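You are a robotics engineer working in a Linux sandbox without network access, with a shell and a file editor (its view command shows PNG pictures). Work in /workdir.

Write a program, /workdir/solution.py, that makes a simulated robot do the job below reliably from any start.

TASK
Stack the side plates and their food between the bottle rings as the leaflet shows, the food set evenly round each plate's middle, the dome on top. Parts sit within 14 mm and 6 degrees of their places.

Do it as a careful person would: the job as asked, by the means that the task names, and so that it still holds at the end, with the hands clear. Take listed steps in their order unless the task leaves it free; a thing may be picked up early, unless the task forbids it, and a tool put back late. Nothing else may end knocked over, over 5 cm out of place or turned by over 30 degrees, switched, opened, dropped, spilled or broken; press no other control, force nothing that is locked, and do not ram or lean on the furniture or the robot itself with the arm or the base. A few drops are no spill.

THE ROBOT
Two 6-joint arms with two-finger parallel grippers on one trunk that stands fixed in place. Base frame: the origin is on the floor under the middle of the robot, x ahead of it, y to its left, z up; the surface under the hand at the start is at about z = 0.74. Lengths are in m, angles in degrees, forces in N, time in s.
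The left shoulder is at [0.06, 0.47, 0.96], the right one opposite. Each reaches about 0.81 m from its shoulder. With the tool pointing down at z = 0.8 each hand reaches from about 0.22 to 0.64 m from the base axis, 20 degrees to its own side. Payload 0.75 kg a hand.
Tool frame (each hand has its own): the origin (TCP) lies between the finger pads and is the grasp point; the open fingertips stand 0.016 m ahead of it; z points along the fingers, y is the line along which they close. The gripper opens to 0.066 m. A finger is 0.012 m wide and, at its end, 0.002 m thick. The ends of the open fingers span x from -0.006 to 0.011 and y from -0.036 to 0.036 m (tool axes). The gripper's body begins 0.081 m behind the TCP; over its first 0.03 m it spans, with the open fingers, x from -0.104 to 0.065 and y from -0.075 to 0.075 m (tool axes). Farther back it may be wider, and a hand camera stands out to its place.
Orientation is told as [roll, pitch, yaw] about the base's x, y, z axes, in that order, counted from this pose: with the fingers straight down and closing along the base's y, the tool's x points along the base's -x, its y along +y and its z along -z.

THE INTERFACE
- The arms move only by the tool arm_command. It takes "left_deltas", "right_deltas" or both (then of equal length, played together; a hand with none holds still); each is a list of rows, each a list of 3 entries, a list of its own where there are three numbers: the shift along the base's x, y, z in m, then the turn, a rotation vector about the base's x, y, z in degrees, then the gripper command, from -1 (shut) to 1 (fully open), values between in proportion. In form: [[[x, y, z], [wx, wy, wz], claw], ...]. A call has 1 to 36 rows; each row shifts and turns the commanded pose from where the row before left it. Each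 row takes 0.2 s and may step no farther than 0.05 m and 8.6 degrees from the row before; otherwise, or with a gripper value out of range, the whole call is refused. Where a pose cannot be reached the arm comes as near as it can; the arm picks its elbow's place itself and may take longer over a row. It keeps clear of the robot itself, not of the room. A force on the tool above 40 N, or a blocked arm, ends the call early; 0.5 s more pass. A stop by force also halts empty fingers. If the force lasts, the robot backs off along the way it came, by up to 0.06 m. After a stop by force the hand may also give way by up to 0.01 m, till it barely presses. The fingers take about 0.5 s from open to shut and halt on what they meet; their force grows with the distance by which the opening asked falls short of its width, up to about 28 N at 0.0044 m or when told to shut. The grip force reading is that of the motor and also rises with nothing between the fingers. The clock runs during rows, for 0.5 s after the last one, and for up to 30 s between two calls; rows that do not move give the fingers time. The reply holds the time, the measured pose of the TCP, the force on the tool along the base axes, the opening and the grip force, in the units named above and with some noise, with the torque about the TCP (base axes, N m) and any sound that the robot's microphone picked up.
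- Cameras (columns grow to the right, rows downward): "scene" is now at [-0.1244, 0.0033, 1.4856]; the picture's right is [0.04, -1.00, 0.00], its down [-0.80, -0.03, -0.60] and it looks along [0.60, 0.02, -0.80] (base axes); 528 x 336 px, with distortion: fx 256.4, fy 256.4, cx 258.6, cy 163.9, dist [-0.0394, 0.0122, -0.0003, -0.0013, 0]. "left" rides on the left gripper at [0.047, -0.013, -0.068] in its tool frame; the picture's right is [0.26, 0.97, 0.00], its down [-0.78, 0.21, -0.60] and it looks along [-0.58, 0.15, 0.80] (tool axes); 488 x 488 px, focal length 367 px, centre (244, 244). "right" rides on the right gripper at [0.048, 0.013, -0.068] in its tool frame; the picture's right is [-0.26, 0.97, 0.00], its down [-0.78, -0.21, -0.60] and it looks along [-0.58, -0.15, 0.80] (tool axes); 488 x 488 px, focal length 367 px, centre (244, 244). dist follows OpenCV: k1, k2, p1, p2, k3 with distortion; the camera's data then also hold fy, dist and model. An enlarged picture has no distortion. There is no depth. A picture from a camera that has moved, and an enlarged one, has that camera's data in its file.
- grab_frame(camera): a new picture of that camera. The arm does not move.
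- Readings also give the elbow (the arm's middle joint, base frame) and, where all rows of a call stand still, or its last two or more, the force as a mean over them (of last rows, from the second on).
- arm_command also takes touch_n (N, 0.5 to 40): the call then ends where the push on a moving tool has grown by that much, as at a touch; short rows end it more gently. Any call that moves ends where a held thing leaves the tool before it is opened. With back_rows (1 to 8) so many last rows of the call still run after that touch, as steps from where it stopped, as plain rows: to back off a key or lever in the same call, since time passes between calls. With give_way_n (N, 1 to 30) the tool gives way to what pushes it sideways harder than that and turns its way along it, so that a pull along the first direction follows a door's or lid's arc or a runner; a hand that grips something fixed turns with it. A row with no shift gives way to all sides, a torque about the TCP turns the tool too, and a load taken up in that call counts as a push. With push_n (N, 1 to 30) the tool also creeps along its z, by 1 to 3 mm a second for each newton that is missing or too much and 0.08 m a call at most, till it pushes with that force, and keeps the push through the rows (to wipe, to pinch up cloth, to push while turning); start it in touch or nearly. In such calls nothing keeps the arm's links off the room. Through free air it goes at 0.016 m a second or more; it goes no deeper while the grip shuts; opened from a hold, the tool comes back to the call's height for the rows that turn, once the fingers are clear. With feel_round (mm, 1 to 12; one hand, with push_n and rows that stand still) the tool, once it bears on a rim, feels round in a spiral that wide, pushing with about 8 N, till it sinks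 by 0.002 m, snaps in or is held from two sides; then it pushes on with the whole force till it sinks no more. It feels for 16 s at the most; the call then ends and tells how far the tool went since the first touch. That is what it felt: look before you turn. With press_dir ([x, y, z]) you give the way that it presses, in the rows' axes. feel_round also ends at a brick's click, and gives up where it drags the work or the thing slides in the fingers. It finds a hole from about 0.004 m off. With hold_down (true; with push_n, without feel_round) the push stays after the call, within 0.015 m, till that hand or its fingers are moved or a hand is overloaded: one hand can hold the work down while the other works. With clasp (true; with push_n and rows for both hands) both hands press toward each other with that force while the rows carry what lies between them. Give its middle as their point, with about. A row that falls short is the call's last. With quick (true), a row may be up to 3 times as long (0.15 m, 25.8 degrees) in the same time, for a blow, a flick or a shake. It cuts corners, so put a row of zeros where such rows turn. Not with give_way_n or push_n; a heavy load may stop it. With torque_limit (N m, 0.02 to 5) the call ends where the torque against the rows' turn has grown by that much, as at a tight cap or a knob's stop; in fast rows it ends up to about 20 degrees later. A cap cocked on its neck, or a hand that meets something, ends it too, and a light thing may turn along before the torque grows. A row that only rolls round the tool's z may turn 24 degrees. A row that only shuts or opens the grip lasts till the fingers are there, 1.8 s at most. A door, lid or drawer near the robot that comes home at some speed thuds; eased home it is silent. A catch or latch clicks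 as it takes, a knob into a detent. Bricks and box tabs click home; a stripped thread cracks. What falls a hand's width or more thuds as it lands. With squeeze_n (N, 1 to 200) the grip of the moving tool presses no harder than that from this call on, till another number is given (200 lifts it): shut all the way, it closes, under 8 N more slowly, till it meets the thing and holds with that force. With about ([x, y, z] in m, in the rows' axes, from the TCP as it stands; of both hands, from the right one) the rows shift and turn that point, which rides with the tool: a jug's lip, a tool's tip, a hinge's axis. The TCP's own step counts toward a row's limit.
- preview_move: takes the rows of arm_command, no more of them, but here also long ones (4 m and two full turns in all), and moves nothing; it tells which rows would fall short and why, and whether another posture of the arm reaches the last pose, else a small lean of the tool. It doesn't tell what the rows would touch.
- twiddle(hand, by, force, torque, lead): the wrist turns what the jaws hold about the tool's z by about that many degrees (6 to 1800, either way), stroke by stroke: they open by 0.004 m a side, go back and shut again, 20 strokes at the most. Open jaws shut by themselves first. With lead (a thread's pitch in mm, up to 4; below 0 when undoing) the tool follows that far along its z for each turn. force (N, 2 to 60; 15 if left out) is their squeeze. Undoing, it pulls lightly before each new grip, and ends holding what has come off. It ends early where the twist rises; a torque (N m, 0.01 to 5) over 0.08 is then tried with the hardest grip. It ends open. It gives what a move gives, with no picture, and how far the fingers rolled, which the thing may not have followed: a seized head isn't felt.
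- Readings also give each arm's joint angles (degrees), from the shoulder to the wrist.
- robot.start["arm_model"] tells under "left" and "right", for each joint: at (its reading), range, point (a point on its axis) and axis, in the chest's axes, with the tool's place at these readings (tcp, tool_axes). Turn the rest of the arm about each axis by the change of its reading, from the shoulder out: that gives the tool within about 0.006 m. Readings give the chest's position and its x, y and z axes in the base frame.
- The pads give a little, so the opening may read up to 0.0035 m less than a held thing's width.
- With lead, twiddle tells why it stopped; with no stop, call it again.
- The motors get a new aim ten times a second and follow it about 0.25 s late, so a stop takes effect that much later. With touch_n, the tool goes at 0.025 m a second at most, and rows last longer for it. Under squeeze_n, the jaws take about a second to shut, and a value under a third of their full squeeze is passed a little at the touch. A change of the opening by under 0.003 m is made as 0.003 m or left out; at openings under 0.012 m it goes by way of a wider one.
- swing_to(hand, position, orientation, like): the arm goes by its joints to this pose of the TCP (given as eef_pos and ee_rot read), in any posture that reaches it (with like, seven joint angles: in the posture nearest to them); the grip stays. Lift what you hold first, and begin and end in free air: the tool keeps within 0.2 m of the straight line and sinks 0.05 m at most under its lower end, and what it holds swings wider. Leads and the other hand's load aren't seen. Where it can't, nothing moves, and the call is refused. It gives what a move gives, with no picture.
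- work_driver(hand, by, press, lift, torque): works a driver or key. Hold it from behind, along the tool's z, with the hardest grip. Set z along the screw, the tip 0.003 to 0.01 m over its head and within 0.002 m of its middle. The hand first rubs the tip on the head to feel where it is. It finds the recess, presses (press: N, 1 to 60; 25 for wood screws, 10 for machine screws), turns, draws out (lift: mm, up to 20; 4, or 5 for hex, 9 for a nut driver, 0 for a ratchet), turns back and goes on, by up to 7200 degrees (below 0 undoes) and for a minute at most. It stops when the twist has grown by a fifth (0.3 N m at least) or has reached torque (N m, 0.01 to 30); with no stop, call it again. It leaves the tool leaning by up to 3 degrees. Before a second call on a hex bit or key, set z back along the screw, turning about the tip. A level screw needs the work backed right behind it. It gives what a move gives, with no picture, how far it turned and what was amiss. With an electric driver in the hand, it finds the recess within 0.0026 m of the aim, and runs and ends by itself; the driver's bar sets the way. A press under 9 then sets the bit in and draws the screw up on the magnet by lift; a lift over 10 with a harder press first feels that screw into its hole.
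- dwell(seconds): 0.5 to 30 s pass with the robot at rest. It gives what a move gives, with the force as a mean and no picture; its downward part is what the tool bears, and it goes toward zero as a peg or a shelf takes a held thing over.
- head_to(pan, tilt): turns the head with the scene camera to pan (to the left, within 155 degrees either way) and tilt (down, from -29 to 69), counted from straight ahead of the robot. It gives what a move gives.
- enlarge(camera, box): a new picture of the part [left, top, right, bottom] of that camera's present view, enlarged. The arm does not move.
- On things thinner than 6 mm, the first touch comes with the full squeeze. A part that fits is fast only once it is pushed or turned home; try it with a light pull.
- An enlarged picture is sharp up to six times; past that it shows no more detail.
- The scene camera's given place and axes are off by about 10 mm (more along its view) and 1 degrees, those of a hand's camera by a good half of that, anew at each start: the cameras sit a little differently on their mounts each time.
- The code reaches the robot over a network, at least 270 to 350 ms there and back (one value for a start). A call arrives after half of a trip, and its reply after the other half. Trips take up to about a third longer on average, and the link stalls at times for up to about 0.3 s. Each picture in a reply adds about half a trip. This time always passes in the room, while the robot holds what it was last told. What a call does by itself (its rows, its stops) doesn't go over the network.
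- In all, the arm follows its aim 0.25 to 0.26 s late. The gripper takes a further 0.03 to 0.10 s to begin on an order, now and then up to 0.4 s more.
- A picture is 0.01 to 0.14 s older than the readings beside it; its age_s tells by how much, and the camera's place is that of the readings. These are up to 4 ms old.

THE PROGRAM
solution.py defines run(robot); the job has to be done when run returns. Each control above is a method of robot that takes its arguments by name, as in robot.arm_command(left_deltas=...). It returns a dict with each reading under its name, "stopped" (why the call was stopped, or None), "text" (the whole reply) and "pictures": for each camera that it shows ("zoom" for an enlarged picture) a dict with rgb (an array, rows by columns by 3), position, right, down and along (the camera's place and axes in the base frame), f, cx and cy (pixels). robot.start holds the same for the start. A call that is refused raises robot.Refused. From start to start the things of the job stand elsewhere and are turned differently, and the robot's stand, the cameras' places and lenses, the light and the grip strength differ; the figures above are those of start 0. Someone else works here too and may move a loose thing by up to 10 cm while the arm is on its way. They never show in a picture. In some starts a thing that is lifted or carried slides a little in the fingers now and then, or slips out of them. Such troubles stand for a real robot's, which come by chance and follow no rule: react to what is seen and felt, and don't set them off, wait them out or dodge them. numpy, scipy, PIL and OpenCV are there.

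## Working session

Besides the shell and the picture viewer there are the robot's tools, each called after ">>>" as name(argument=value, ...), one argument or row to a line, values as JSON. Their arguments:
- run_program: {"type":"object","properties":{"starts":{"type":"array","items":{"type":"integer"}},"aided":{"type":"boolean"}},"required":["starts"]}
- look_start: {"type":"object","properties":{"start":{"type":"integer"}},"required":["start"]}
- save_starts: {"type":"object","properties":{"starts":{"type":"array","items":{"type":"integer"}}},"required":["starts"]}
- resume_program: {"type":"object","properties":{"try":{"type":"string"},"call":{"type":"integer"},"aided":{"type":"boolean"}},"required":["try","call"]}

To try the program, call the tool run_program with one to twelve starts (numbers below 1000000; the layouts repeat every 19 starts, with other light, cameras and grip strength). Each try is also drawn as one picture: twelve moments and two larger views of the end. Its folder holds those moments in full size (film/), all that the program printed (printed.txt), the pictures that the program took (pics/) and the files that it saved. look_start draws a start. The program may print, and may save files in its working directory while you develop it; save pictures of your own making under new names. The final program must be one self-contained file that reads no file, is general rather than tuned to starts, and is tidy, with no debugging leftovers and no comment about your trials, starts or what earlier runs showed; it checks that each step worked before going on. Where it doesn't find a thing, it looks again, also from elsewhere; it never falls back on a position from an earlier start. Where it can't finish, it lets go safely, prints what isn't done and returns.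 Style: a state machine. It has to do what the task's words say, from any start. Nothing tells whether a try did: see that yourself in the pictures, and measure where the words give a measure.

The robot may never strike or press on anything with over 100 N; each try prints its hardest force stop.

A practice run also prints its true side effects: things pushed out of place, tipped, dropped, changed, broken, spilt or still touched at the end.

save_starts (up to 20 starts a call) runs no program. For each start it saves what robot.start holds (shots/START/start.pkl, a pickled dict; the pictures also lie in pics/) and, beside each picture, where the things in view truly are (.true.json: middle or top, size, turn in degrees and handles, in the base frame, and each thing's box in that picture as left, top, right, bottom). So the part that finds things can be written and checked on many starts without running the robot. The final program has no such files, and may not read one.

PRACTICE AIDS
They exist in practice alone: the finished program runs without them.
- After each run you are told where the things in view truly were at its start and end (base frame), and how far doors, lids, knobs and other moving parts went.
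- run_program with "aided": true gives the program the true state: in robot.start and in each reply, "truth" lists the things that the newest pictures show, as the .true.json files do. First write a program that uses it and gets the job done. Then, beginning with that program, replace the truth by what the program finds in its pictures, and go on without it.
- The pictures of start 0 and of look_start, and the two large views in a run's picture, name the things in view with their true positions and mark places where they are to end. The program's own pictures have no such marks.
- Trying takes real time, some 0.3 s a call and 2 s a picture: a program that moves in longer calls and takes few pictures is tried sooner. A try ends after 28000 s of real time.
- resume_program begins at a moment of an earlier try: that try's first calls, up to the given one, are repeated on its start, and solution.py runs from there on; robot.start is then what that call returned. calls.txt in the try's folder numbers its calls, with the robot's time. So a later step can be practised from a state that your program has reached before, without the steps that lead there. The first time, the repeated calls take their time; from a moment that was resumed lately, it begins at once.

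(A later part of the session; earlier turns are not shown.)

View /workdir/v/m0.png

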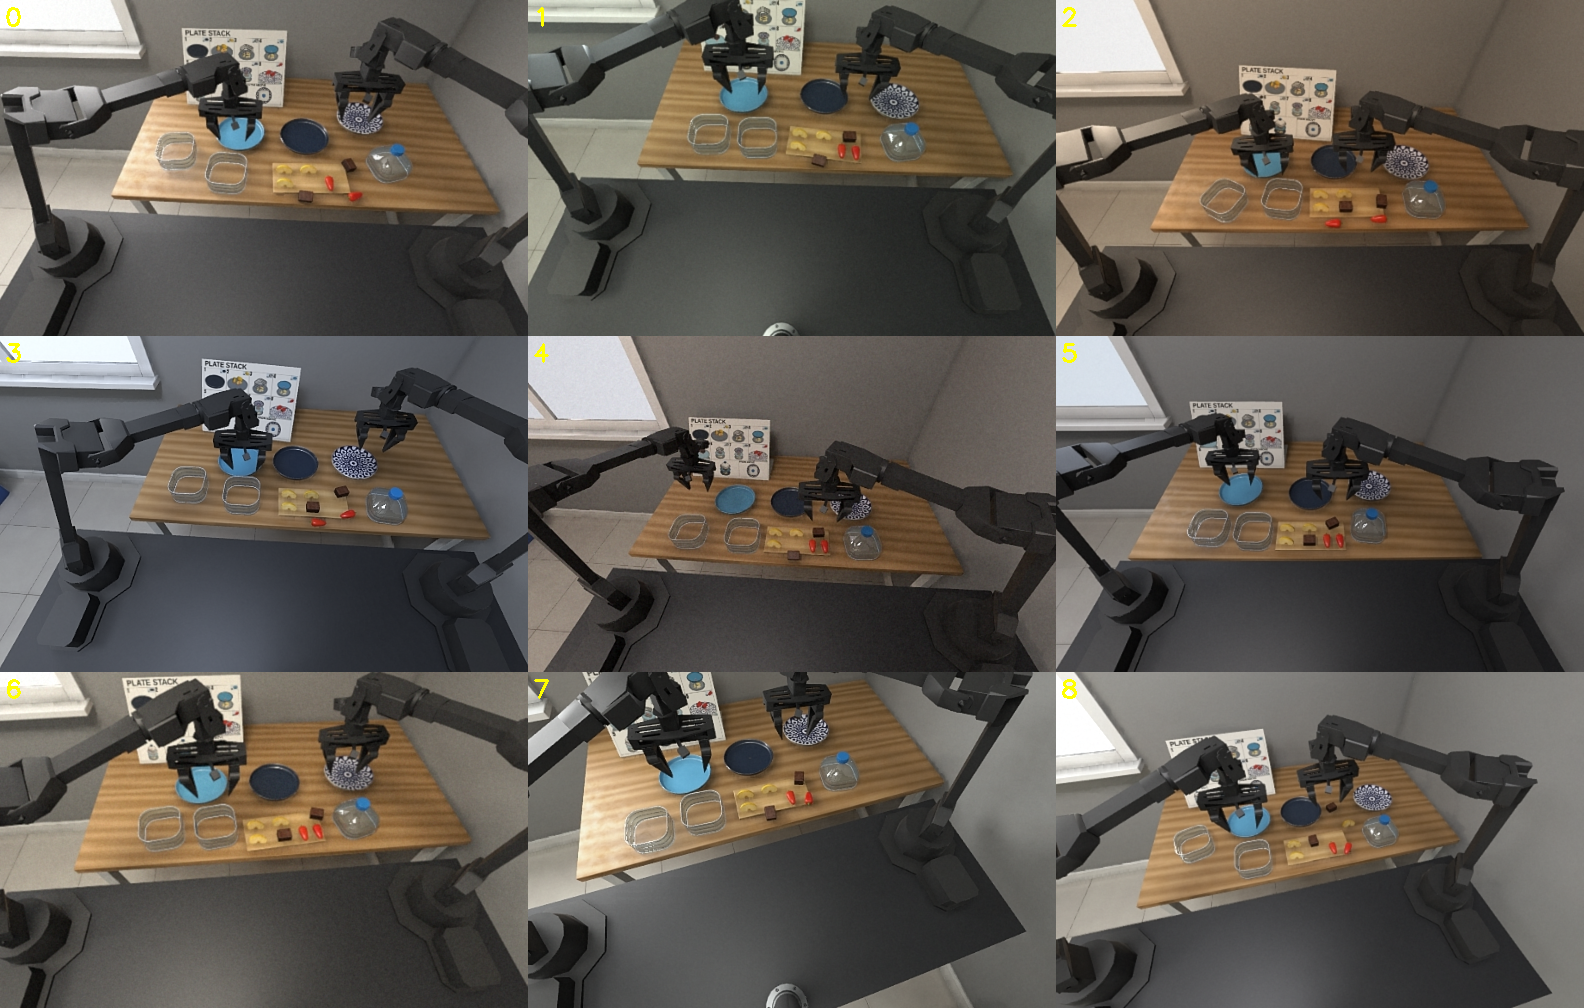

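View /workdir/v/m1.png

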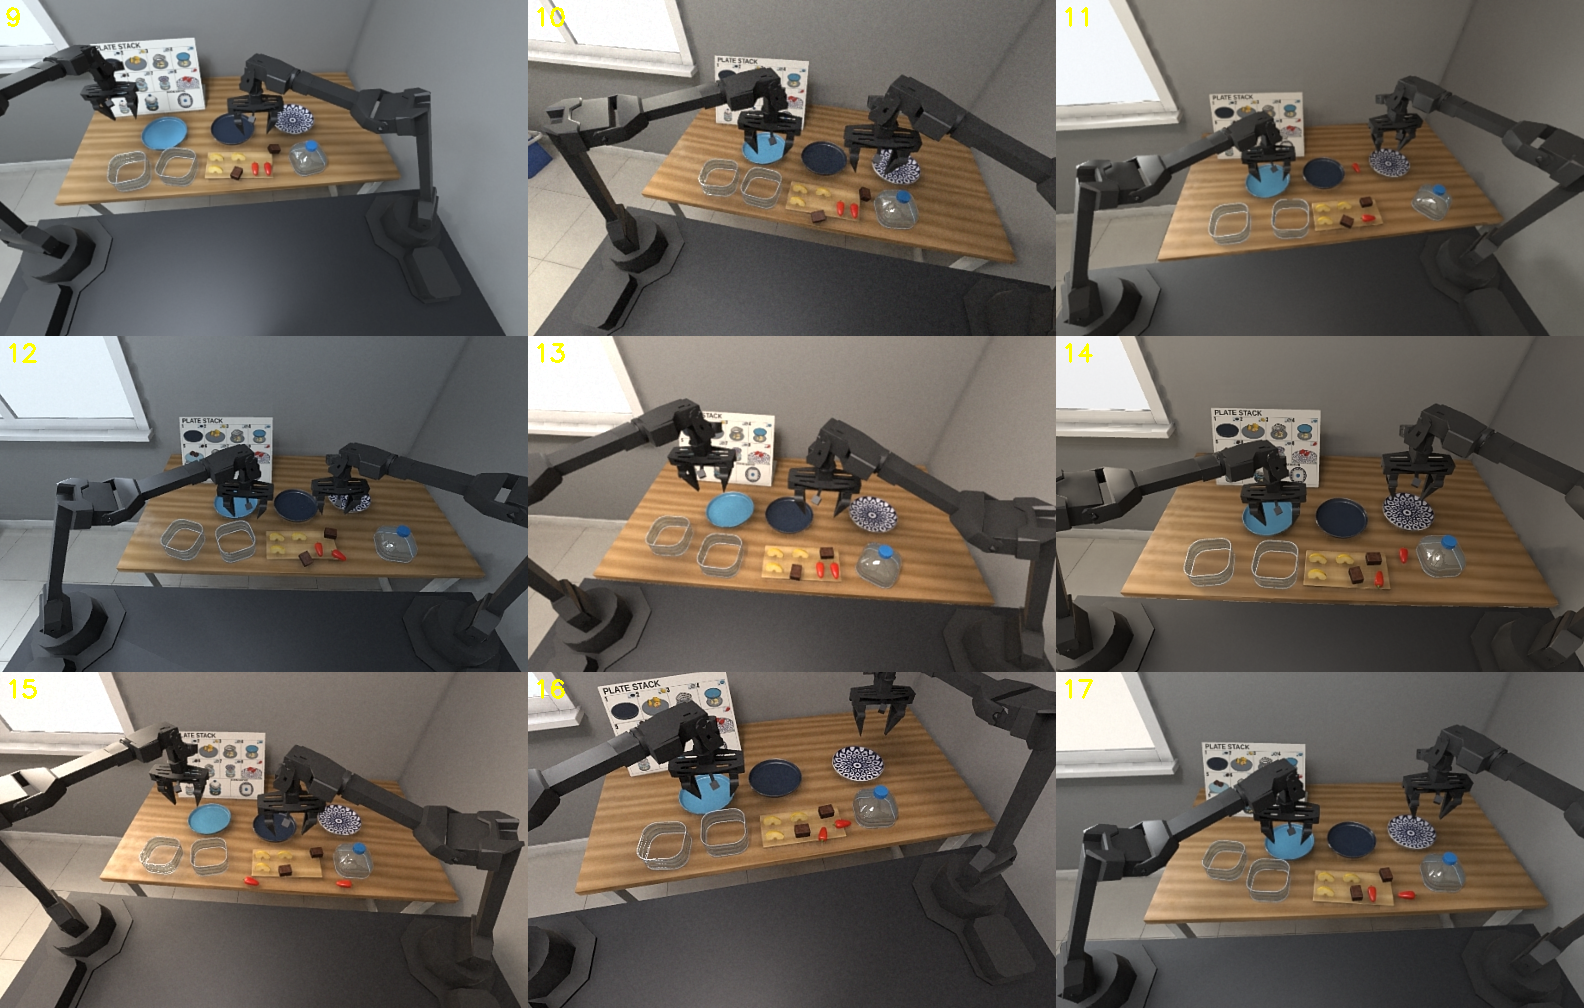

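```bash
cd /workdir; for k in "navy" "pale" "patterned" "bottle ring" "bottle dome" "snack" "stacking"; do echo "== $k"; grep -E "$k" v/all.txt | awk '{$1="";print}' | sed 's/\[0.191, 0.191, 0.02\]//; s/\[0.13, 0.13, 0.06\]//' | cut -c1-80; done | head -150; grep -E "brownie|pepper|apple|start" v/all.txt | sed 's/\[0.056, 0.029, 0.027\]//; s/\[0.045, 0.034, 0.026\]//; s/\[0.06, 0.028, 0.022\]//' | tail -n +41 | awk '{printf "%s; ", $0} /start/{print ""}' | tr -s ' '
```

```text
== navy
 side plat [0.574, -0.143, 0.75]  -88.0 0 [0.74, 0.76]
 side plat [0.608, -0.136, 0.75]  -98.0 0 [0.74, 0.76]
 side plat [0.579, -0.071, 0.75]  -4.0 0 [0.74, 0.76]
 side plat [0.578, -0.093, 0.75]  -94.0 0 [0.74, 0.76]
 side plat [0.591, 0.033, 0.75]  -71.0 0 [0.74, 0.76]
 side plat [0.533, 0.007, 0.75]  -85.0 0 [0.74, 0.76]
 side plat [0.589, -0.14, 0.75]  158.0 0 [0.74, 0.76]
 side plat [0.604, -0.098, 0.75]  -92.0 0 [0.74, 0.76]
 side plat [0.591, -0.128, 0.75]  -94.0 0 [0.74, 0.76]
 side plat [0.577, 0.021, 0.75]  -86.0 0 [0.74, 0.76]
 side plat [0.588, 0.015, 0.75]  -104.0 0 [0.74, 0.76]
 side plat [0.551, -0.148, 0.75]  -92.0 0 [0.74, 0.76]
 side plat [0.591, -0.136, 0.75]  -102.0 0 [0.74, 0.76]
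 side plat [0.535, 0.037, 0.75]  166.0 0 [0.74, 0.76]
 side plat [0.536, -0.095, 0.75]  178.0 0 [0.74, 0.76]
 side plat [0.581, -0.022, 0.75]  -89.0 0 [0.74, 0.76]
 side plat [0.609, -0.105, 0.75]  -91.0 0 [0.74, 0.76]
 side plat [0.587, -0.168, 0.75]  -78.0 0 [0.74, 0.76]
 side plat [0.585, -0.144, 0.75]  -167.0 0 [0.74, 0.76]
== pale
 blue side [0.58, 0.109, 0.75]  -91.0 0 [0.74, 0.76]
 blue side [0.603, 0.184, 0.75]  95.0 0 [0.74, 0.76]
 blue side [0.585, 0.209, 0.75]  -84.0 0 [0.74, 0.76]
 blue side [0.579, 0.137, 0.75]  -88.0 0 [0.74, 0.76]
 blue side [0.592, 0.299, 0.75]  -77.0 0 [0.74, 0.76]
 blue side [0.555, 0.315, 0.75]  -84.0 0 [0.74, 0.76]
 blue side [0.596, 0.132, 0.75]  -85.0 0 [0.74, 0.76]
 blue side [0.588, 0.146, 0.75]  -107.0 0 [0.74, 0.76]
 blue side [0.585, 0.11, 0.75]  -72.0 0 [0.74, 0.76]
 blue side [0.573, 0.313, 0.75]  -91.0 0 [0.74, 0.76]
 blue side [0.594, 0.271, 0.75]  -86.0 0 [0.74, 0.76]
 blue side [0.532, 0.102, 0.75]  -78.0 0 [0.74, 0.76]
 blue side [0.603, 0.124, 0.75]  -96.0 0 [0.74, 0.76]
 blue side [0.543, 0.276, 0.75]  -92.0 0 [0.74, 0.76]
 blue side [0.538, 0.169, 0.75]  -98.0 0 [0.74, 0.76]
 blue side [0.602, 0.266, 0.75]  -101.0 0 [0.74, 0.76]
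 blue side [0.578, 0.137, 0.75]  -85.0 0 [0.74, 0.76]
 blue side [0.586, 0.071, 0.75]  -176.0 0 [0.74, 0.76]
 blue side [0.591, 0.151, 0.75]  -94.0 0 [0.74, 0.76]
== patterned
 side [0.69, -0.382, 0.75]  -89.0 0 [0.74, 0.76]
 side [0.593, -0.416, 0.75]  -97.0 0 [0.74, 0.76]
 side [0.572, -0.363, 0.75]  -94.0 0 [0.74, 0.76]
 side [0.597, -0.341, 0.75]  -117.0 0 [0.74, 0.76]
 side [0.589, -0.245, 0.75]  77.0 0 [0.74, 0.76]
 side [0.581, -0.26, 0.75]  -86.0 0 [0.74, 0.76]
 side [0.614, -0.435, 0.75]  -20.0 0 [0.74, 0.76]
 side [0.687, -0.362, 0.75]  -98.0 0 [0.74, 0.76]
 side [0.605, -0.494, 0.75]  -15.0 0 [0.74, 0.76]
 side [0.615, -0.252, 0.75]  -143.0 0 [0.74, 0.76]
 side [0.6, -0.277, 0.75]  -76.0 0 [0.74, 0.76]
 side [0.581, -0.468, 0.75]  -84.0 0 [0.74, 0.76]
 side [0.649, -0.379, 0.75]  -84.0 0 [0.74, 0.76]
 side [0.563, -0.297, 0.75]  179.0 0 [0.74, 0.76]
 side [0.575, -0.346, 0.75]  -96.0 0 [0.74, 0.76]
 side [0.637, -0.309, 0.75]  -71.0 0 [0.74, 0.76]
 side [0.626, -0.418, 0.75]  31.0 0 [0.74, 0.76]
 side [0.618, -0.414, 0.75]  0.0 0 [0.74, 0.76]
 side [0.625, -0.42, 0.75]  -3.0 0 [0.74, 0.76]
== bottle ring
 ring [0.46, 0.328, 0.77]  -84.0 0 [0.74, 0.8]
 ring [0.372, 0.134, 0.77]  -93.0 0 [0.74, 0.8]
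 ring [0.392, 0.276, 0.77]  -88.0 0 [0.74, 0.8]
 ring [0.383, 0.106, 0.77]  93.0 0 [0.74, 0.8]
 ring [0.379, 0.326, 0.77]  -117.0 0 [0.74, 0.8]
 ring [0.384, 0.12, 0.77]  -98.0 0 [0.74, 0.8]
 ring [0.422, 0.318, 0.77]  -90.0 0 [0.74, 0.8]
 ring [0.386, 0.111, 0.77]  -90.0 0 [0.74, 0.8]
 ring [0.385, 0.44, 0.77]  -87.0 0 [0.74, 0.8]
 ring [0.378, 0.214, 0.77]  -89.0 0 [0.74, 0.8]
 ring [0.342, 0.386, 0.77]  -93.0 0 [0.74, 0.8]
 ring [0.328, 0.217, 0.77]  -92.0 0 [0.74, 0.8]
 ring [0.394, 0.25, 0.77]  -83.0 0 [0.74, 0.8]
 ring [0.387, 0.076, 0.77]  -83.0 0 [0.74, 0.8]
 ring [0.37, 0.277, 0.77]  -93.0 0 [0.74, 0.8]
 ring [0.385, 0.104, 0.77]  -94.0 0 [0.74, 0.8]
 ring [0.494, 0.329, 0.77]  -75.0 0 [0.74, 0.8]
 ring [0.367, 0.099, 0.77]  -91.0 0 [0.74, 0.8]
 ring [0.376, 0.407, 0.77]  -81.0 0 [0.74, 0.8]
 ring [0.382, 0.233, 0.77]  -103.0 0 [0.74, 0.8]
 ring [0.393, 0.391, 0.77]  -85.0 0 [0.74, 0.8]
 ring [0.379, 0.223, 0.77]  -95.0 0 [0.74, 0.8]
 ring [0.326, 0.228, 0.77]  -88.0 0 [0.74, 0.8]
 ring [0.322, 0.011, 0.77]  -95.0 0 [0.74, 0.8]
 ring [0.391, 0.297, 0.77]  -107.0 0 [0.74, 0.8]
 ring [0.388, 0.104, 0.77]  -68.0 0 [0.74, 0.8]
 ring [0.387, 0.454, 0.77]  -90.0 0 [0.74, 0.8]
 ring [0.323, 0.253, 0.77]  -93.0 0 [0.74, 0.8]
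 ring [0.328, 0.318, 0.77]  -82.0 0 [0.74, 0.8]
 ring [0.327, 0.116, 0.77]  -93.0 0 [0.74, 0.8]
 ring [0.381, 0.401, 0.77]  176.0 0 [0.74, 0.8]
 ring [0.387, 0.218, 0.77]  -78.0 0 [0.74, 0.8]
 ring [0.374, 0.258, 0.77]  -98.0 0 [0.74, 0.8]
 ring [0.39, 0.081, 0.77]  -92.0 0 [0.74, 0.8]
 ring [0.49, 0.294, 0.77]  -100.0 0 [0.74, 0.8]
 ring [0.398, 0.131, 0.77]  -95.0 0 [0.74, 0.8]
 ring [0.389, 0.244, 0.77]  -93.0 0 [0.74, 0.8]
 ring [0.37, 0.086, 0.77]  -89.0 0 [0.74, 0.8]
== bottle dome
 dome [0.447, -0.439, 0.792] [0.13, 0.13, 0.104] 107.0 0 [0.74, 0.844]
 dome [0.388, -0.404, 0.792] [0.13, 0.13, 0.104] -79.0 0 [0.74, 0.844]
 dome [0.383, -0.383, 0.792] [0.13, 0.13, 0.104] -94.0 0 [0.74, 0.844]
 dome [0.378, -0.422, 0.792] [0.13, 0.13, 0.104] -96.0 0 [0.74, 0.844]
 dome [0.379, -0.262, 0.792] [0.13, 0.13, 0.104] -85.0 0 [0.74, 0.844]
 dome [0.357, -0.217, 0.792] [0.13, 0.13, 0.104] -97.0 0 [0.74, 0.844]
 dome [0.389, -0.394, 0.792] [0.13, 0.13, 0.104] -74.0 0 [0.74, 0.844]
 dome [0.422, -0.398, 0.792] [0.13, 0.13, 0.104] -97.0 0 [0.74, 0.844]
 dome [0.39, -0.437, 0.792] [0.13, 0.13, 0.104] -86.0 0 [0.74, 0.844]
 dome [0.387, -0.268, 0.792] [0.13, 0.13, 0.104] -78.0 0 [0.74, 0.844]
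 dome [0.388, -0.256, 0.792] [0.13, 0.13, 0.104] -81.0 0 [0.74, 0.844]
 dome [0.337, -0.56, 0.792] [0.13, 0.13, 0.104] -48.0 0 [0.74, 0.844]
 dome [0.394, -0.489, 0.792] [0.13, 0.13, 0.104] 173.0 0 [0.74, 0.844]
 dome [0.332, -0.275, 0.792] [0.13, 0.13, 0.104] 152.0 0 [0.74, 0.844]
 dome [0.377, -0.407, 0.792] [0.13, 0.13, 0.104] -176.0 0 [0.74, 0.844]
 dome [0.412, -0.324, 0.792] [0.13, 0.13, 0.104] -89.0 0 [0.74, 0.844]
 dome [0.406, -0.403, 0.792] [0.13, 0.13, 0.104] -98.0 0 [0.74, 0.844]
 dome [0.41, -0.46, 0.792] [0.13, 0.13, 0.104] -95.0 0 [0.74, 0.844]
 dome [0.381, -0.448, 0.792] [0.13, 0.13, 0.104] -79.0 0 [0.74, 0.844]
== snack
 board [0.381, -0.154, 0.745] [0.26, 0.125, 0.01] -88.0 0 [0.74, 0.75]
 board [0.38, -0.128, 0.745] [0.26, 0.125, 0.01] -96.0 0 [0.74, 0.75]
 board [0.383, -0.105, 0.745] [0.26, 0.125, 0.01] -90.0 0 [0.74, 0.75]
 board [0.383, -0.155, 0.745] [0.26, 0.125, 0.01] -90.0 0 [0.74, 0.75]
 board [0.383, -0.005, 0.745] [0.26, 0.125, 0.01] -90.0 0 [0.74, 0.75]
 board [0.321, 0.005, 0.745] [0.26, 0.125, 0.01] -90.0 0 [0.74, 0.75]
 board [0.37, -0.145, 0.745] [0.26, 0.125, 0.01] -86.0 0 [0.74, 0.75]
 board [0.397, -0.135, 0.745] [0.26, 0.125, 0.01] -92.0 0 [0.74, 0.75]
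 board [0.383, -0.155, 0.745] [0.26, 0.125, 0.01] -90.0 0 [0.74, 0.75]
 board [0.388, 0.001, 0.745] [0.26, 0.125, 0.01] -94.0 0 [0.74, 0.75]
 board [0.383, -0.005, 0.745] [0.26, 0.125, 0.01] -90.0 0 [0.74, 0.75]
 board [0.333, -0.205, 0.745] [0.26, 0.125, 0.01] -90.0 0 [0.74, 0.75]
 board [0.393, -0.14, 0.745] [0.26, 0.125, 0.01] -88.0 0 [0.74, 0.75]
 board [0.327, -0.018, 0.745] [0.26, 0.125, 0.01] -89.0 0 [0.74, 0.75]
 board [0.329, -0.101, 0.745] [0.26, 0.125, 0.01] -91.0 0 [0.74, 0.75]
 board [0.393, -0.072, 0.745] [0.26, 0.125, 0.01] -87.0 0 [0.74, 0.75]
 board [0.387, -0.157, 0.745] [0.26, 0.125, 0.01] -91.0 0 [0.74, 0.75]
 board [0.373, -0.146, 0.745] [0.26, 0.125, 0.01] -96.0 0 [0.74, 0.75]
 board [0.374, -0.155, 0.745] [0.26, 0.125, 0.01] -86.0 0 [0.74, 0.75]
== stacking
 leafl [0.851, 0.365, 0.873] [0.42, 0.193, 0.265] -92.0 0 [0.74, 1.005]
 leafl [0.81, 0.362, 0.873] [0.42, 0.193, 0.265] -88.0 0 [0.74, 1.005]
start 5; 
 apple piece [0.351, 0.095, 0.764] -96.0 0 [0.75, 0.777] ; apple piece [0.295, 0.095, 0.764] -96.0 0 [0.75, 0.777] ; apple piece [0.353, 0.01, 0.764] -91.0 0 [0.75, 0.777] ; brownie [0.291, 0.01, 0.763] -91.0 0 [0.75, 0.776] ; brownie [0.366, -0.078, 0.763] -64.0 0 [0.75, 0.776] ; mini pepper [0.292, -0.055, 0.761] 3.0 5 [0.747, 0.775] ; mini pepper [0.292, -0.103, 0.761] 6.0 5 [0.747, 0.775] ; start 6; 
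 apple piece [0.394, -0.053, 0.764] -92.0 0 [0.75, 0.777] ; apple piece [0.338, -0.057, 0.764] -92.0 0 [0.75, 0.777] ; apple piece [0.402, -0.138, 0.764] -87.0 0 [0.75, 0.777] ; brownie [0.34, -0.142, 0.763] -87.0 0 [0.75, 0.776] ; brownie [0.418, -0.265, 0.763] -106.0 0 [0.75, 0.776] ; mini pepper [0.346, -0.207, 0.761] 7.0 5 [0.747, 0.775] ; mini pepper [0.349, -0.255, 0.761] 10.0 5 [0.747, 0.775] ; start 7; 
 apple piece [0.43, -0.047, 0.764] -98.0 0 [0.75, 0.777] ; apple piece [0.374, -0.044, 0.764] -98.0 0 [0.75, 0.777] ; apple piece [0.428, -0.132, 0.764] -93.0 0 [0.75, 0.777] ; brownie [0.324, -0.108, 0.76] 175.0 19 [0.74, 0.78] ; brownie [0.437, -0.247, 0.763] 160.0 0 [0.75, 0.776] ; mini pepper [0.365, -0.194, 0.761] 1.0 5 [0.747, 0.775] ; mini pepper [0.342, -0.251, 0.761] 161.0 5 [0.747, 0.775] ; start 8; 
 apple piece [0.412, -0.065, 0.764] -95.0 0 [0.75, 0.777] ; apple piece [0.356, -0.065, 0.764] -95.0 0 [0.75, 0.777] ; apple piece [0.477, -0.323, 0.754] -87.0 0 [0.74, 0.767] ; brownie [0.404, -0.145, 0.763] -176.0 0 [0.75, 0.776] ; brownie [0.585, -0.275, 0.753] -71.0 0 [0.74, 0.766] ; mini pepper [0.354, -0.215, 0.761] 4.0 5 [0.747, 0.775] ; mini pepper [0.339, -0.272, 0.761] -34.0 5 [0.747, 0.775] ; start 9; 
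 apple piece [0.424, 0.088, 0.764] -100.0 0 [0.75, 0.777] ; apple piece [0.368, 0.092, 0.764] -100.0 0 [0.75, 0.777] ; apple piece [0.419, 0.003, 0.764] -95.0 0 [0.75, 0.777] ; brownie [0.338, 0.013, 0.763] -27.0 0 [0.75, 0.776] ; brownie [0.443, -0.143, 0.76] -77.0 21 [0.74, 0.781] ; mini pepper [0.354, -0.057, 0.761] -1.0 5 [0.747, 0.775] ; mini pepper [0.351, -0.105, 0.761] 2.0 5 [0.747, 0.775] ; start 10; 
 apple piece [0.412, 0.085, 0.764] -95.0 0 [0.75, 0.777] ; apple piece [0.356, 0.085, 0.764] -95.0 0 [0.75, 0.777] ; apple piece [0.414, 0.0, 0.764] -90.0 0 [0.75, 0.777] ; brownie [0.306, 0.008, 0.759] -68.0 16 [0.74, 0.779] ; brownie [0.431, -0.15, 0.758] 5.0 22 [0.74, 0.777] ; mini pepper [0.354, -0.065, 0.761] 4.0 5 [0.747, 0.775] ; mini pepper [0.354, -0.113, 0.761] 7.0 5 [0.747, 0.775] ; start 11; 
 apple piece [0.363, -0.116, 0.764] -96.0 0 [0.75, 0.777] ; apple piece [0.307, -0.116, 0.764] -96.0 0 [0.75, 0.777] ; apple piece [0.365, -0.201, 0.764] -90.0 0 [0.75, 0.777] ; brownie [0.288, -0.194, 0.763] 56.0 0 [0.75, 0.776] ; brownie [0.365, -0.291, 0.763] -85.0 0 [0.75, 0.776] ; mini pepper [0.568, -0.304, 0.751] 11.0 5 [0.737, 0.765] ; mini pepper [0.294, -0.277, 0.761] 87.0 5 [0.747, 0.775] ; start 12; 
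 apple piece [0.42, -0.049, 0.764] -94.0 0 [0.75, 0.777] ; apple piece [0.364, -0.051, 0.764] -94.0 0 [0.75, 0.777] ; apple piece [0.424, -0.134, 0.764] -89.0 0 [0.75, 0.777] ; brownie [0.324, -0.148, 0.761] 29.0 19 [0.74, 0.783] ; brownie [0.434, -0.255, 0.763] 78.0 0 [0.75, 0.776] ; mini pepper [0.366, -0.201, 0.761] 5.0 5 [0.747, 0.775] ; mini pepper [0.341, -0.266, 0.761] 55.0 5 [0.747, 0.775] ; start 13; 
 apple piece [0.355, 0.073, 0.764] -95.0 0 [0.75, 0.777] ; apple piece [0.299, 0.072, 0.764] -95.0 0 [0.75, 0.777] ; apple piece [0.359, -0.012, 0.764] -89.0 0 [0.75, 0.777] ; brownie [0.282, 0.001, 0.763] -7.0 0 [0.75, 0.776] ; brownie [0.36, -0.102, 0.763] -84.0 0 [0.75, 0.776] ; mini pepper [0.299, -0.078, 0.761] 4.0 5 [0.747, 0.775] ; mini pepper [0.3, -0.126, 0.761] 7.0 5 [0.747, 0.775] ; start 14; 
 apple piece [0.36, -0.012, 0.764] -97.0 0 [0.75, 0.777] ; apple piece [0.304, -0.011, 0.764] -97.0 0 [0.75, 0.777] ; apple piece [0.36, -0.097, 0.764] -92.0 0 [0.75, 0.777] ; brownie [0.299, -0.126, 0.763] 13.0 0 [0.75, 0.776] ; brownie [0.359, -0.187, 0.763] -86.0 0 [0.75, 0.776] ; mini pepper [0.288, -0.195, 0.761] 167.0 5 [0.747, 0.775] ; mini pepper [0.383, -0.291, 0.751] -10.0 5 [0.737, 0.765] ; start 15; 
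 apple piece [0.418, 0.019, 0.764] -93.0 0 [0.75, 0.777] ; apple piece [0.362, 0.016, 0.764] -93.0 0 [0.75, 0.777] ; apple piece [0.424, -0.066, 0.764] -88.0 0 [0.75, 0.777] ; brownie [0.348, -0.066, 0.763] -77.0 0 [0.75, 0.776] ; brownie [0.438, -0.188, 0.763] 101.0 0 [0.75, 0.776] ; mini pepper [0.314, -0.28, 0.751] -94.0 5 [0.737, 0.765] ; mini pepper [0.301, 0.055, 0.751] 78.0 5 [0.737, 0.765] ; start 16; 
 apple piece [0.418, -0.068, 0.764] -96.0 0 [0.75, 0.777] ; apple piece [0.362, -0.067, 0.764] -96.0 0 [0.75, 0.777] ; apple piece [0.419, -0.153, 0.764] -91.0 0 [0.75, 0.777] ; brownie [0.357, -0.151, 0.763] -91.0 0 [0.75, 0.776] ; brownie [0.418, -0.243, 0.763] -86.0 0 [0.75, 0.776] ; mini pepper [0.333, -0.211, 0.761] 160.0 5 [0.747, 0.775] ; mini pepper [0.362, -0.28, 0.761] 90.0 5 [0.747, 0.775] ; start 17; 
 apple piece [0.412, -0.06, 0.764] -102.0 0 [0.75, 0.777] ; apple piece [0.357, -0.054, 0.764] -102.0 0 [0.75, 0.777] ; apple piece [0.405, -0.144, 0.764] -97.0 0 [0.75, 0.777] ; brownie [0.339, -0.151, 0.763] -178.0 0 [0.75, 0.776] ; brownie [0.407, -0.262, 0.763] 7.0 0 [0.75, 0.776] ; mini pepper [0.338, -0.203, 0.761] -3.0 5 [0.747, 0.775] ; mini pepper [0.332, -0.319, 0.751] -97.0 5 [0.737, 0.765] ; start 18; 
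 apple piece [0.398, -0.063, 0.764] -92.0 0 [0.75, 0.777] ; apple piece [0.342, -0.067, 0.764] -92.0 0 [0.75, 0.777] ; apple piece [0.405, -0.148, 0.764] -87.0 0 [0.75, 0.777] ; brownie [0.305, -0.144, 0.762] 48.0 20 [0.74, 0.784] ; brownie [0.432, -0.241, 0.763] -85.0 0 [0.75, 0.776] ; mini pepper [0.349, -0.217, 0.761] 7.0 5 [0.747, 0.775] ; mini pepper [0.312, -0.284, 0.758] -151.0 27 [0.733, 0.783] ; 
```

```bash
cd /workdir; cat > solution.py <<'E'
import numpy as np, cv2
def run(robot):
    s=robot.start
    r=robot.arm_command(left_deltas=[[[-0.01,0.04,0.01],[0,0,0],1]]*8, right_deltas=[[[-0.01,-0.03,0.0],[0,0,0],1]]*8)
    print(r['text']); print(r.keys(), r['pictures'].keys())
    r=robot.head_to(pan=8,tilt=35)
    print(r['text']); print(r['pictures'].keys())
    r=robot.grab_frame(camera='scene')
    print(r['text']); p=r['pictures']['scene']
    def px(P):
        d=np.array(P)-p['position']; z=d@p['along']
        return p['cx']+p['f']*(d@p['right'])/z, p['cy']+p['f']*(d@p['down'])/z
    u,v=px([0.84,0.17,0.87])
    print(u,v)
    r=robot.enlarge(camera='scene',box=[int(u-66),int(v-48),int(u+66),int(v+48)])
    print(r['text'], {k:(v if k!='rgb' else v.shape) for k,v in r['pictures']['zoom'].items()})
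    for dx in (-28,28):
        for dy in (-22,22):
            r=robot.enlarge(camera='scene',box=[int(u+dx-36),int(v+dy-26),int(u+dx+36),int(v+dy+26)])
    r=robot.head_to(pan=0,tilt=50)
    r=robot.grab_frame(camera='scene')
    print(robot.preview_move(left_deltas=[[[0.1,0,0],[0,-60,0],1]]))
E
```

```text
(no output)
```

>>> run_program(
  starts=[0],
  aided=true,
)

```text
start 0: the program ran to its end; ended at 9 s after 11 calls; force stops 0; side effects: none; picture: runs/003_start0/film.png
truly, at the start (base frame, m): navy side plate middle [0.574, -0.143, 0.75], turned -88.0 degrees; pale blue side plate middle [0.58, 0.109, 0.75], turned -91.0 degrees; patterned side plate middle [0.69, -0.382, 0.75], turned -89.0 degrees; bottle ring middle [0.46, 0.328, 0.77], turned -84.0 degrees; bottle ring middle [0.372, 0.134, 0.77], turned -93.0 degrees; bottle dome middle [0.447, -0.439, 0.792], turned 107.0 degrees; apple piece middle [0.407, -0.063, 0.764], turned -94.0 degrees; apple piece middle [0.351, -0.065, 0.764], turned -94.0 degrees; apple piece middle [0.412, -0.148, 0.764], turned -88.0 degrees; brownie middle [0.299, -0.131, 0.758], turned 86.0 degrees; brownie middle [0.433, -0.294, 0.76], turned -157.0 degrees; mini pepper middle [0.354, -0.215, 0.761], turned 5.0 degrees; mini pepper middle [0.311, -0.295, 0.752], turned 112.0 degrees; snack board middle [0.381, -0.154, 0.745], turned -88.0 degrees
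truly, at the end (base frame, m): navy side plate middle [0.574, -0.143, 0.75], turned -88.0 degrees; pale blue side plate middle [0.58, 0.109, 0.75], turned -91.0 degrees; patterned side plate middle [0.69, -0.382, 0.75], turned -89.0 degrees; bottle ring middle [0.46, 0.328, 0.77], turned -84.0 degrees; bottle ring middle [0.372, 0.134, 0.77], turned -93.0 degrees; bottle dome middle [0.447, -0.439, 0.792], turned 107.0 degrees; apple piece middle [0.407, -0.063, 0.764], turned -94.0 degrees; apple piece middle [0.351, -0.065, 0.764], turned -94.0 degrees; apple piece middle [0.412, -0.148, 0.764], turned -88.0 degrees; brownie middle [0.299, -0.131, 0.758], turned 86.0 degrees; brownie middle [0.433, -0.294, 0.76], turned -157.0 degrees; mini pepper middle [0.354, -0.215, 0.761], turned 5.0 degrees; mini pepper middle [0.311, -0.295, 0.752], turned 112.0 degrees; snack board middle [0.381, -0.154, 0.745], turned -88.0 degrees
.0]]
head pan, tilt: [8.0, 35.1]
dict_keys([])
taken
253.63895741354705 158.67397911442566
3.47 times; it has an f, cx and cy of its own {'position': array([-0.1076,  0.014 ,  1.5151]), 'right': array([ 0.1394, -0.9902,  0.    ]), 'down': array([-0.5689, -0.0801, -0.8185]), 'along': array([ 0.8105,  0.1141, -0.5745]), 'f': 890.8, 'cx': 283.3, 'cy': 187.9, 'age_s': 0.051, 'rgb': (335, 528, 3)}
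{'stopped': None, 'text': 'every row is in reach', 'every row is in reach': '', 'truth': [{'name': 'navy side plate', 'centre': [0.574, -0.143, 0.75], 'size': [0.191, 0.191, 0.02], 'yaw': -88.0, 'tilt': 0, 'foot_top_z': [0.74, 0.76]}, {'name': 'pale blue side plate', 'centre': [0.58, 0.109, 0.75], 'size': [0.191, 0.191, 0.02], 'yaw': -91.0, 'tilt': 0, 'foot_top_z': [0.74, 0.76]}, {'name': 'patterned side plate', 'centre': [0.69, -0.382, 0.75], 'size': [0.191, 0.191, 0.02], 'yaw': -89.0, 'tilt': 0, 'foot_top_z': [0.74, 0.76]}, {'name': 'bottle ring', 'centre': [0.46, 0.328, 0.77], 'size': [0.13, 0.13, 0.06], 'yaw': -84.0, 'tilt': 0, 'foot_top_z': [0.74, 0.8]}, {'name': 'bottle ring', 'centre': [0.372, 0.134, 0.77], 'size': [0.13, 0.13, 0.06], 'yaw': -93.0, 'tilt': 0, 'foot_top_z': [0.74, 0.8]}, {'name': 'bottle dome', 'centre': [0.447, -0.439, 0.792], 'size': [0.13, 0.13, 0.104], 'yaw': 107.0, 'tilt': 0, 'foot_top_z': [0.74, 0.844]}, {'name': 'apple piece', 'centre': [0.407, -0.063, 0.764], 'size': [0.056, 0.029, 0.027], 'yaw': -94.0, 'tilt': 0, 'foot_top_z': [0.75, 0.777]}, {'name': 'apple piece', 'centre': [0.351, -0.065, 0.764], 'size': [0.056, 0.029, 0.027], 'yaw': -94.0, 'tilt': 0, 'foot_top_z': [0.75, 0.777]}, {'name': 'apple piece', 'centre': [0.412, -0.148, 0.764], 'size': [0.056, 0.029, 0.027], 'yaw': -88.0, 'tilt': 0, 'foot_top_z': [0.75, 0.777]}, {'name': 'brownie', 'centre': [0.299, -0.131, 0.758], 'size': [0.045, 0.034, 0.026], 'yaw': 86.0, 'tilt': 20, 'foot_top_z': [0.74, 0.776]}, {'name': 'brownie', 'centre': [0.433, -0.294, 0.76], 'size': [0.045, 0.034, 0.026], 'yaw': -157.0, 'tilt': 18, 'foot_top_z': [0.74, 0.78]}, {'name': 'mini pepper', 'centre': [0.354, -0.215, 0.761], 'size': [0.06, 0.028, 0.022], 'yaw': 5.0, 'tilt': 5, 'foot_top_z': [0.747, 0.775]},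 {'name': 'mini pepper', 'centre': [0.311, -0.295, 0.752], 'size': [0.06, 0.028, 0.022], 'yaw': 112.0, 'tilt': 39, 'foot_top_z': [0.732, 0.773]}, {'name': 'snack board', 'centre': [0.381, -0.154, 0.745], 'size': [0.26, 0.125, 0.01], 'yaw': -88.0, 'tilt': 0, 'foot_top_z': [0.74, 0.75]}], 'pictures': {}}
```

```bash
cd /workdir; ls -R runs/003_start0; cat runs/003_start0/calls.txt; head -c 2500 runs/003_start0/printed.txt
```

```text
runs/003_start0:
calls.txt
film
film.png
pics
printed.txt
solution.py

runs/003_start0/film:
00_0s.png
01_0s.png
02_4s.png
03_4s.png
04_4s.png
05_4s.png
06_8s.png
07_8s.png
08_8s.png
09_8s.png
10_9s.png
11_9s.png

runs/003_start0/pics:
000_left.json
000_left.png
000_right.json
000_right.png
000_scene.json
000_scene.png
003_scene.json
003_scene.png
004_zoom.json
004_zoom.png
005_zoom.json
005_zoom.png
006_zoom.json
006_zoom.png
007_zoom.json
007_zoom.png
008_zoom.json
008_zoom.png
010_scene.json
010_scene.png
1 2.3 s arm_command
2 3.8 s head_to
3 4.1 s grab_frame
4 4.7 s enlarge
5 5.1 s enlarge
6 5.6 s enlarge
7 6.0 s enlarge
8 6.5 s enlarge
9 8.2 s head_to
10 8.5 s grab_frame
11 9.1 s preview_move
time: 2.3
left_eef_pos: [0.259, 0.4124, 1.0771]
left_ee_rot: [0.1, 0.5, 0.0]
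left_ft_force: [5.9, -1.8, 4.3]
left_moment: [-0.05, -0.03, 0.15]
left_width: 0.0661
left_gripper_force: 0.1
left_joint angles: [16.1, -28.3, 0.0, 113.7, 0.1, 95.2, 16.0]
left_elbow: [-0.0269, 0.495, 1.2521]
right_eef_pos: [0.2829, -0.4505, 1.0648]
right_ee_rot: [0.0, 0.4, 0.1]
right_ft_force: [6.6, 2.0, 2.2]
right_moment: [-0.04, -0.16, -0.1]
right_width: 0.0661
right_gripper_force: 0.1
right_joint angles: [5.0, -25.4, 0.0, 113.9, 0.1, 92.0, 4.8]
right_elbow: [-0.014, -0.476, 1.2572]
left joints allow a turn about the tool's z of: [190.0, -160.0]
right joints allow a turn about the tool's z of: [170.0, -180.0]
chest position: [0.0002, 0.0001, 0.9599]
chest axes: [[1.0, 0.0, 0.0], [0.0, 1.0, 0.0], [0.0, 0.0, 1.0]]
head pan, tilt: [2.2, 53.4]
dict_keys(['stopped', 'text', 'time', 'left_eef_pos', 'left_ee_rot', 'left_ft_force', 'left_moment', 'left_width', 'left_gripper_force', 'left_joint angles', 'left_elbow', 'right_eef_pos', 'right_ee_rot', 'right_ft_force', 'right_moment', 'right_width', 'right_gripper_force', 'right_joint angles', 'right_elbow', "left joints allow a turn about the tool's z of", "right joints allow a turn about the tool's z of", 'chest position', 'chest axes', 'head pan, tilt', 'truth', 'pictures']) dict_keys([])
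time: 3.8
left_eef_pos: [0.2586, 0.4133, 1.0769]
left_ee_rot: [0.1, 0.6, -0.2]
left_ft_force: [5.0, -3.1, 2.6]
left_moment: [-0.03, -0.11, 0.09]
left_width: 0.0661
left_gripper_force: 0.1
left_joint angles: [15.9, -28.4, 0.0, 113.7, 0.1, 95.3, 15.6]
left_elbow: [-0.0269, 0.495, 1.2521]
right_eef_pos: [0.2824, -0.4509, 1.0644]
right_ee_rot: [0.1, 0.5, 0.2]
right_ft_force: [5.1, 2.2, 2.3]
right_moment: [-0.06, -0.05, -0.13]
right_width: 0.0661
right_gripper_force: 0.1
right_joint angles: [4.9, -25.4, 0.0, 114.0, 0.1, 92.0, 4.6]
right_elbow: [-0.0148, -0.4761, 1.2559]
chest position: [0.0002, 0.0001, 0.9599]
chest axes: [[1.0, 0.0, 0.0], [0.0, 1.0, 0.0], [0.0, 0.0, 1.0]]
head pan, tilt: [8.0, 35.1]
dict_keys([])
taken
253.63895741354705 158.67397911442566
3.47 times; it has an f, cx and cy of its own {'position': array([-0.1076,  0.014 ,  1.5151]), 'right': array([ 0.1394, -0.9902,  0.    ]), 'down': array([-0.5689, -0.0801, -0.8185]), 'along': array([ 0.8105,  0.1141, -0.5745]), 'f': 890.8, 'cx': 283.3, 'cy': 187.9, 'age_s': 0.051, 'rgb': (335, 528, 3)}
{'stopped': None, 'text': 'every row is in reach', 'every row is in reach': '', 'truth': [{'name': 'na
```

View /workdir/runs/003_start0/film.png

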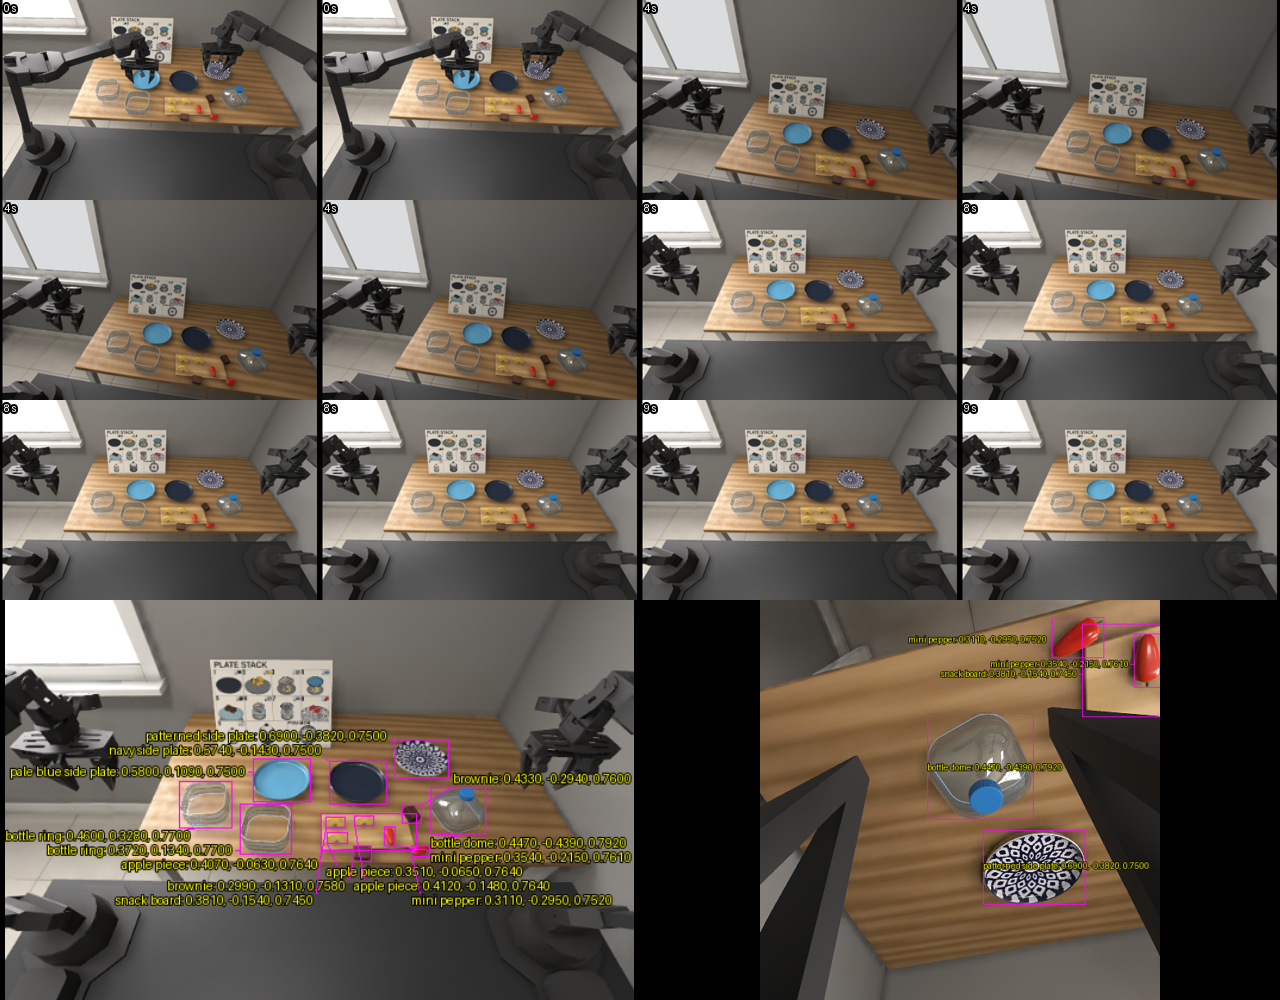

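```bash
cd /workdir; python3 -c "
import cv2,numpy as np
P='runs/003_start0/pics/'
i=[cv2.imread(P+f'00{k}_zoom.png') for k in range(4,9)]
print([x.shape for x in i])
h=min(x.shape[0] for x in i[1:]); w=min(x.shape[1] for x in i[1:])
i2=[cv2.resize(x[:h,:w],None,fx=1.5,fy=1.5,interpolation=cv2.INTER_CUBIC) for x in i[1:]]
M=np.vstack([np.hstack([i2[0],i2[2]]),np.hstack([i2[1],i2[3]])])
cv2.imwrite('v/leaf.png',M)
"
```

```text
[(335, 528, 3), (335, 528, 3), (335, 528, 3), (335, 528, 3), (335, 528, 3)]
```

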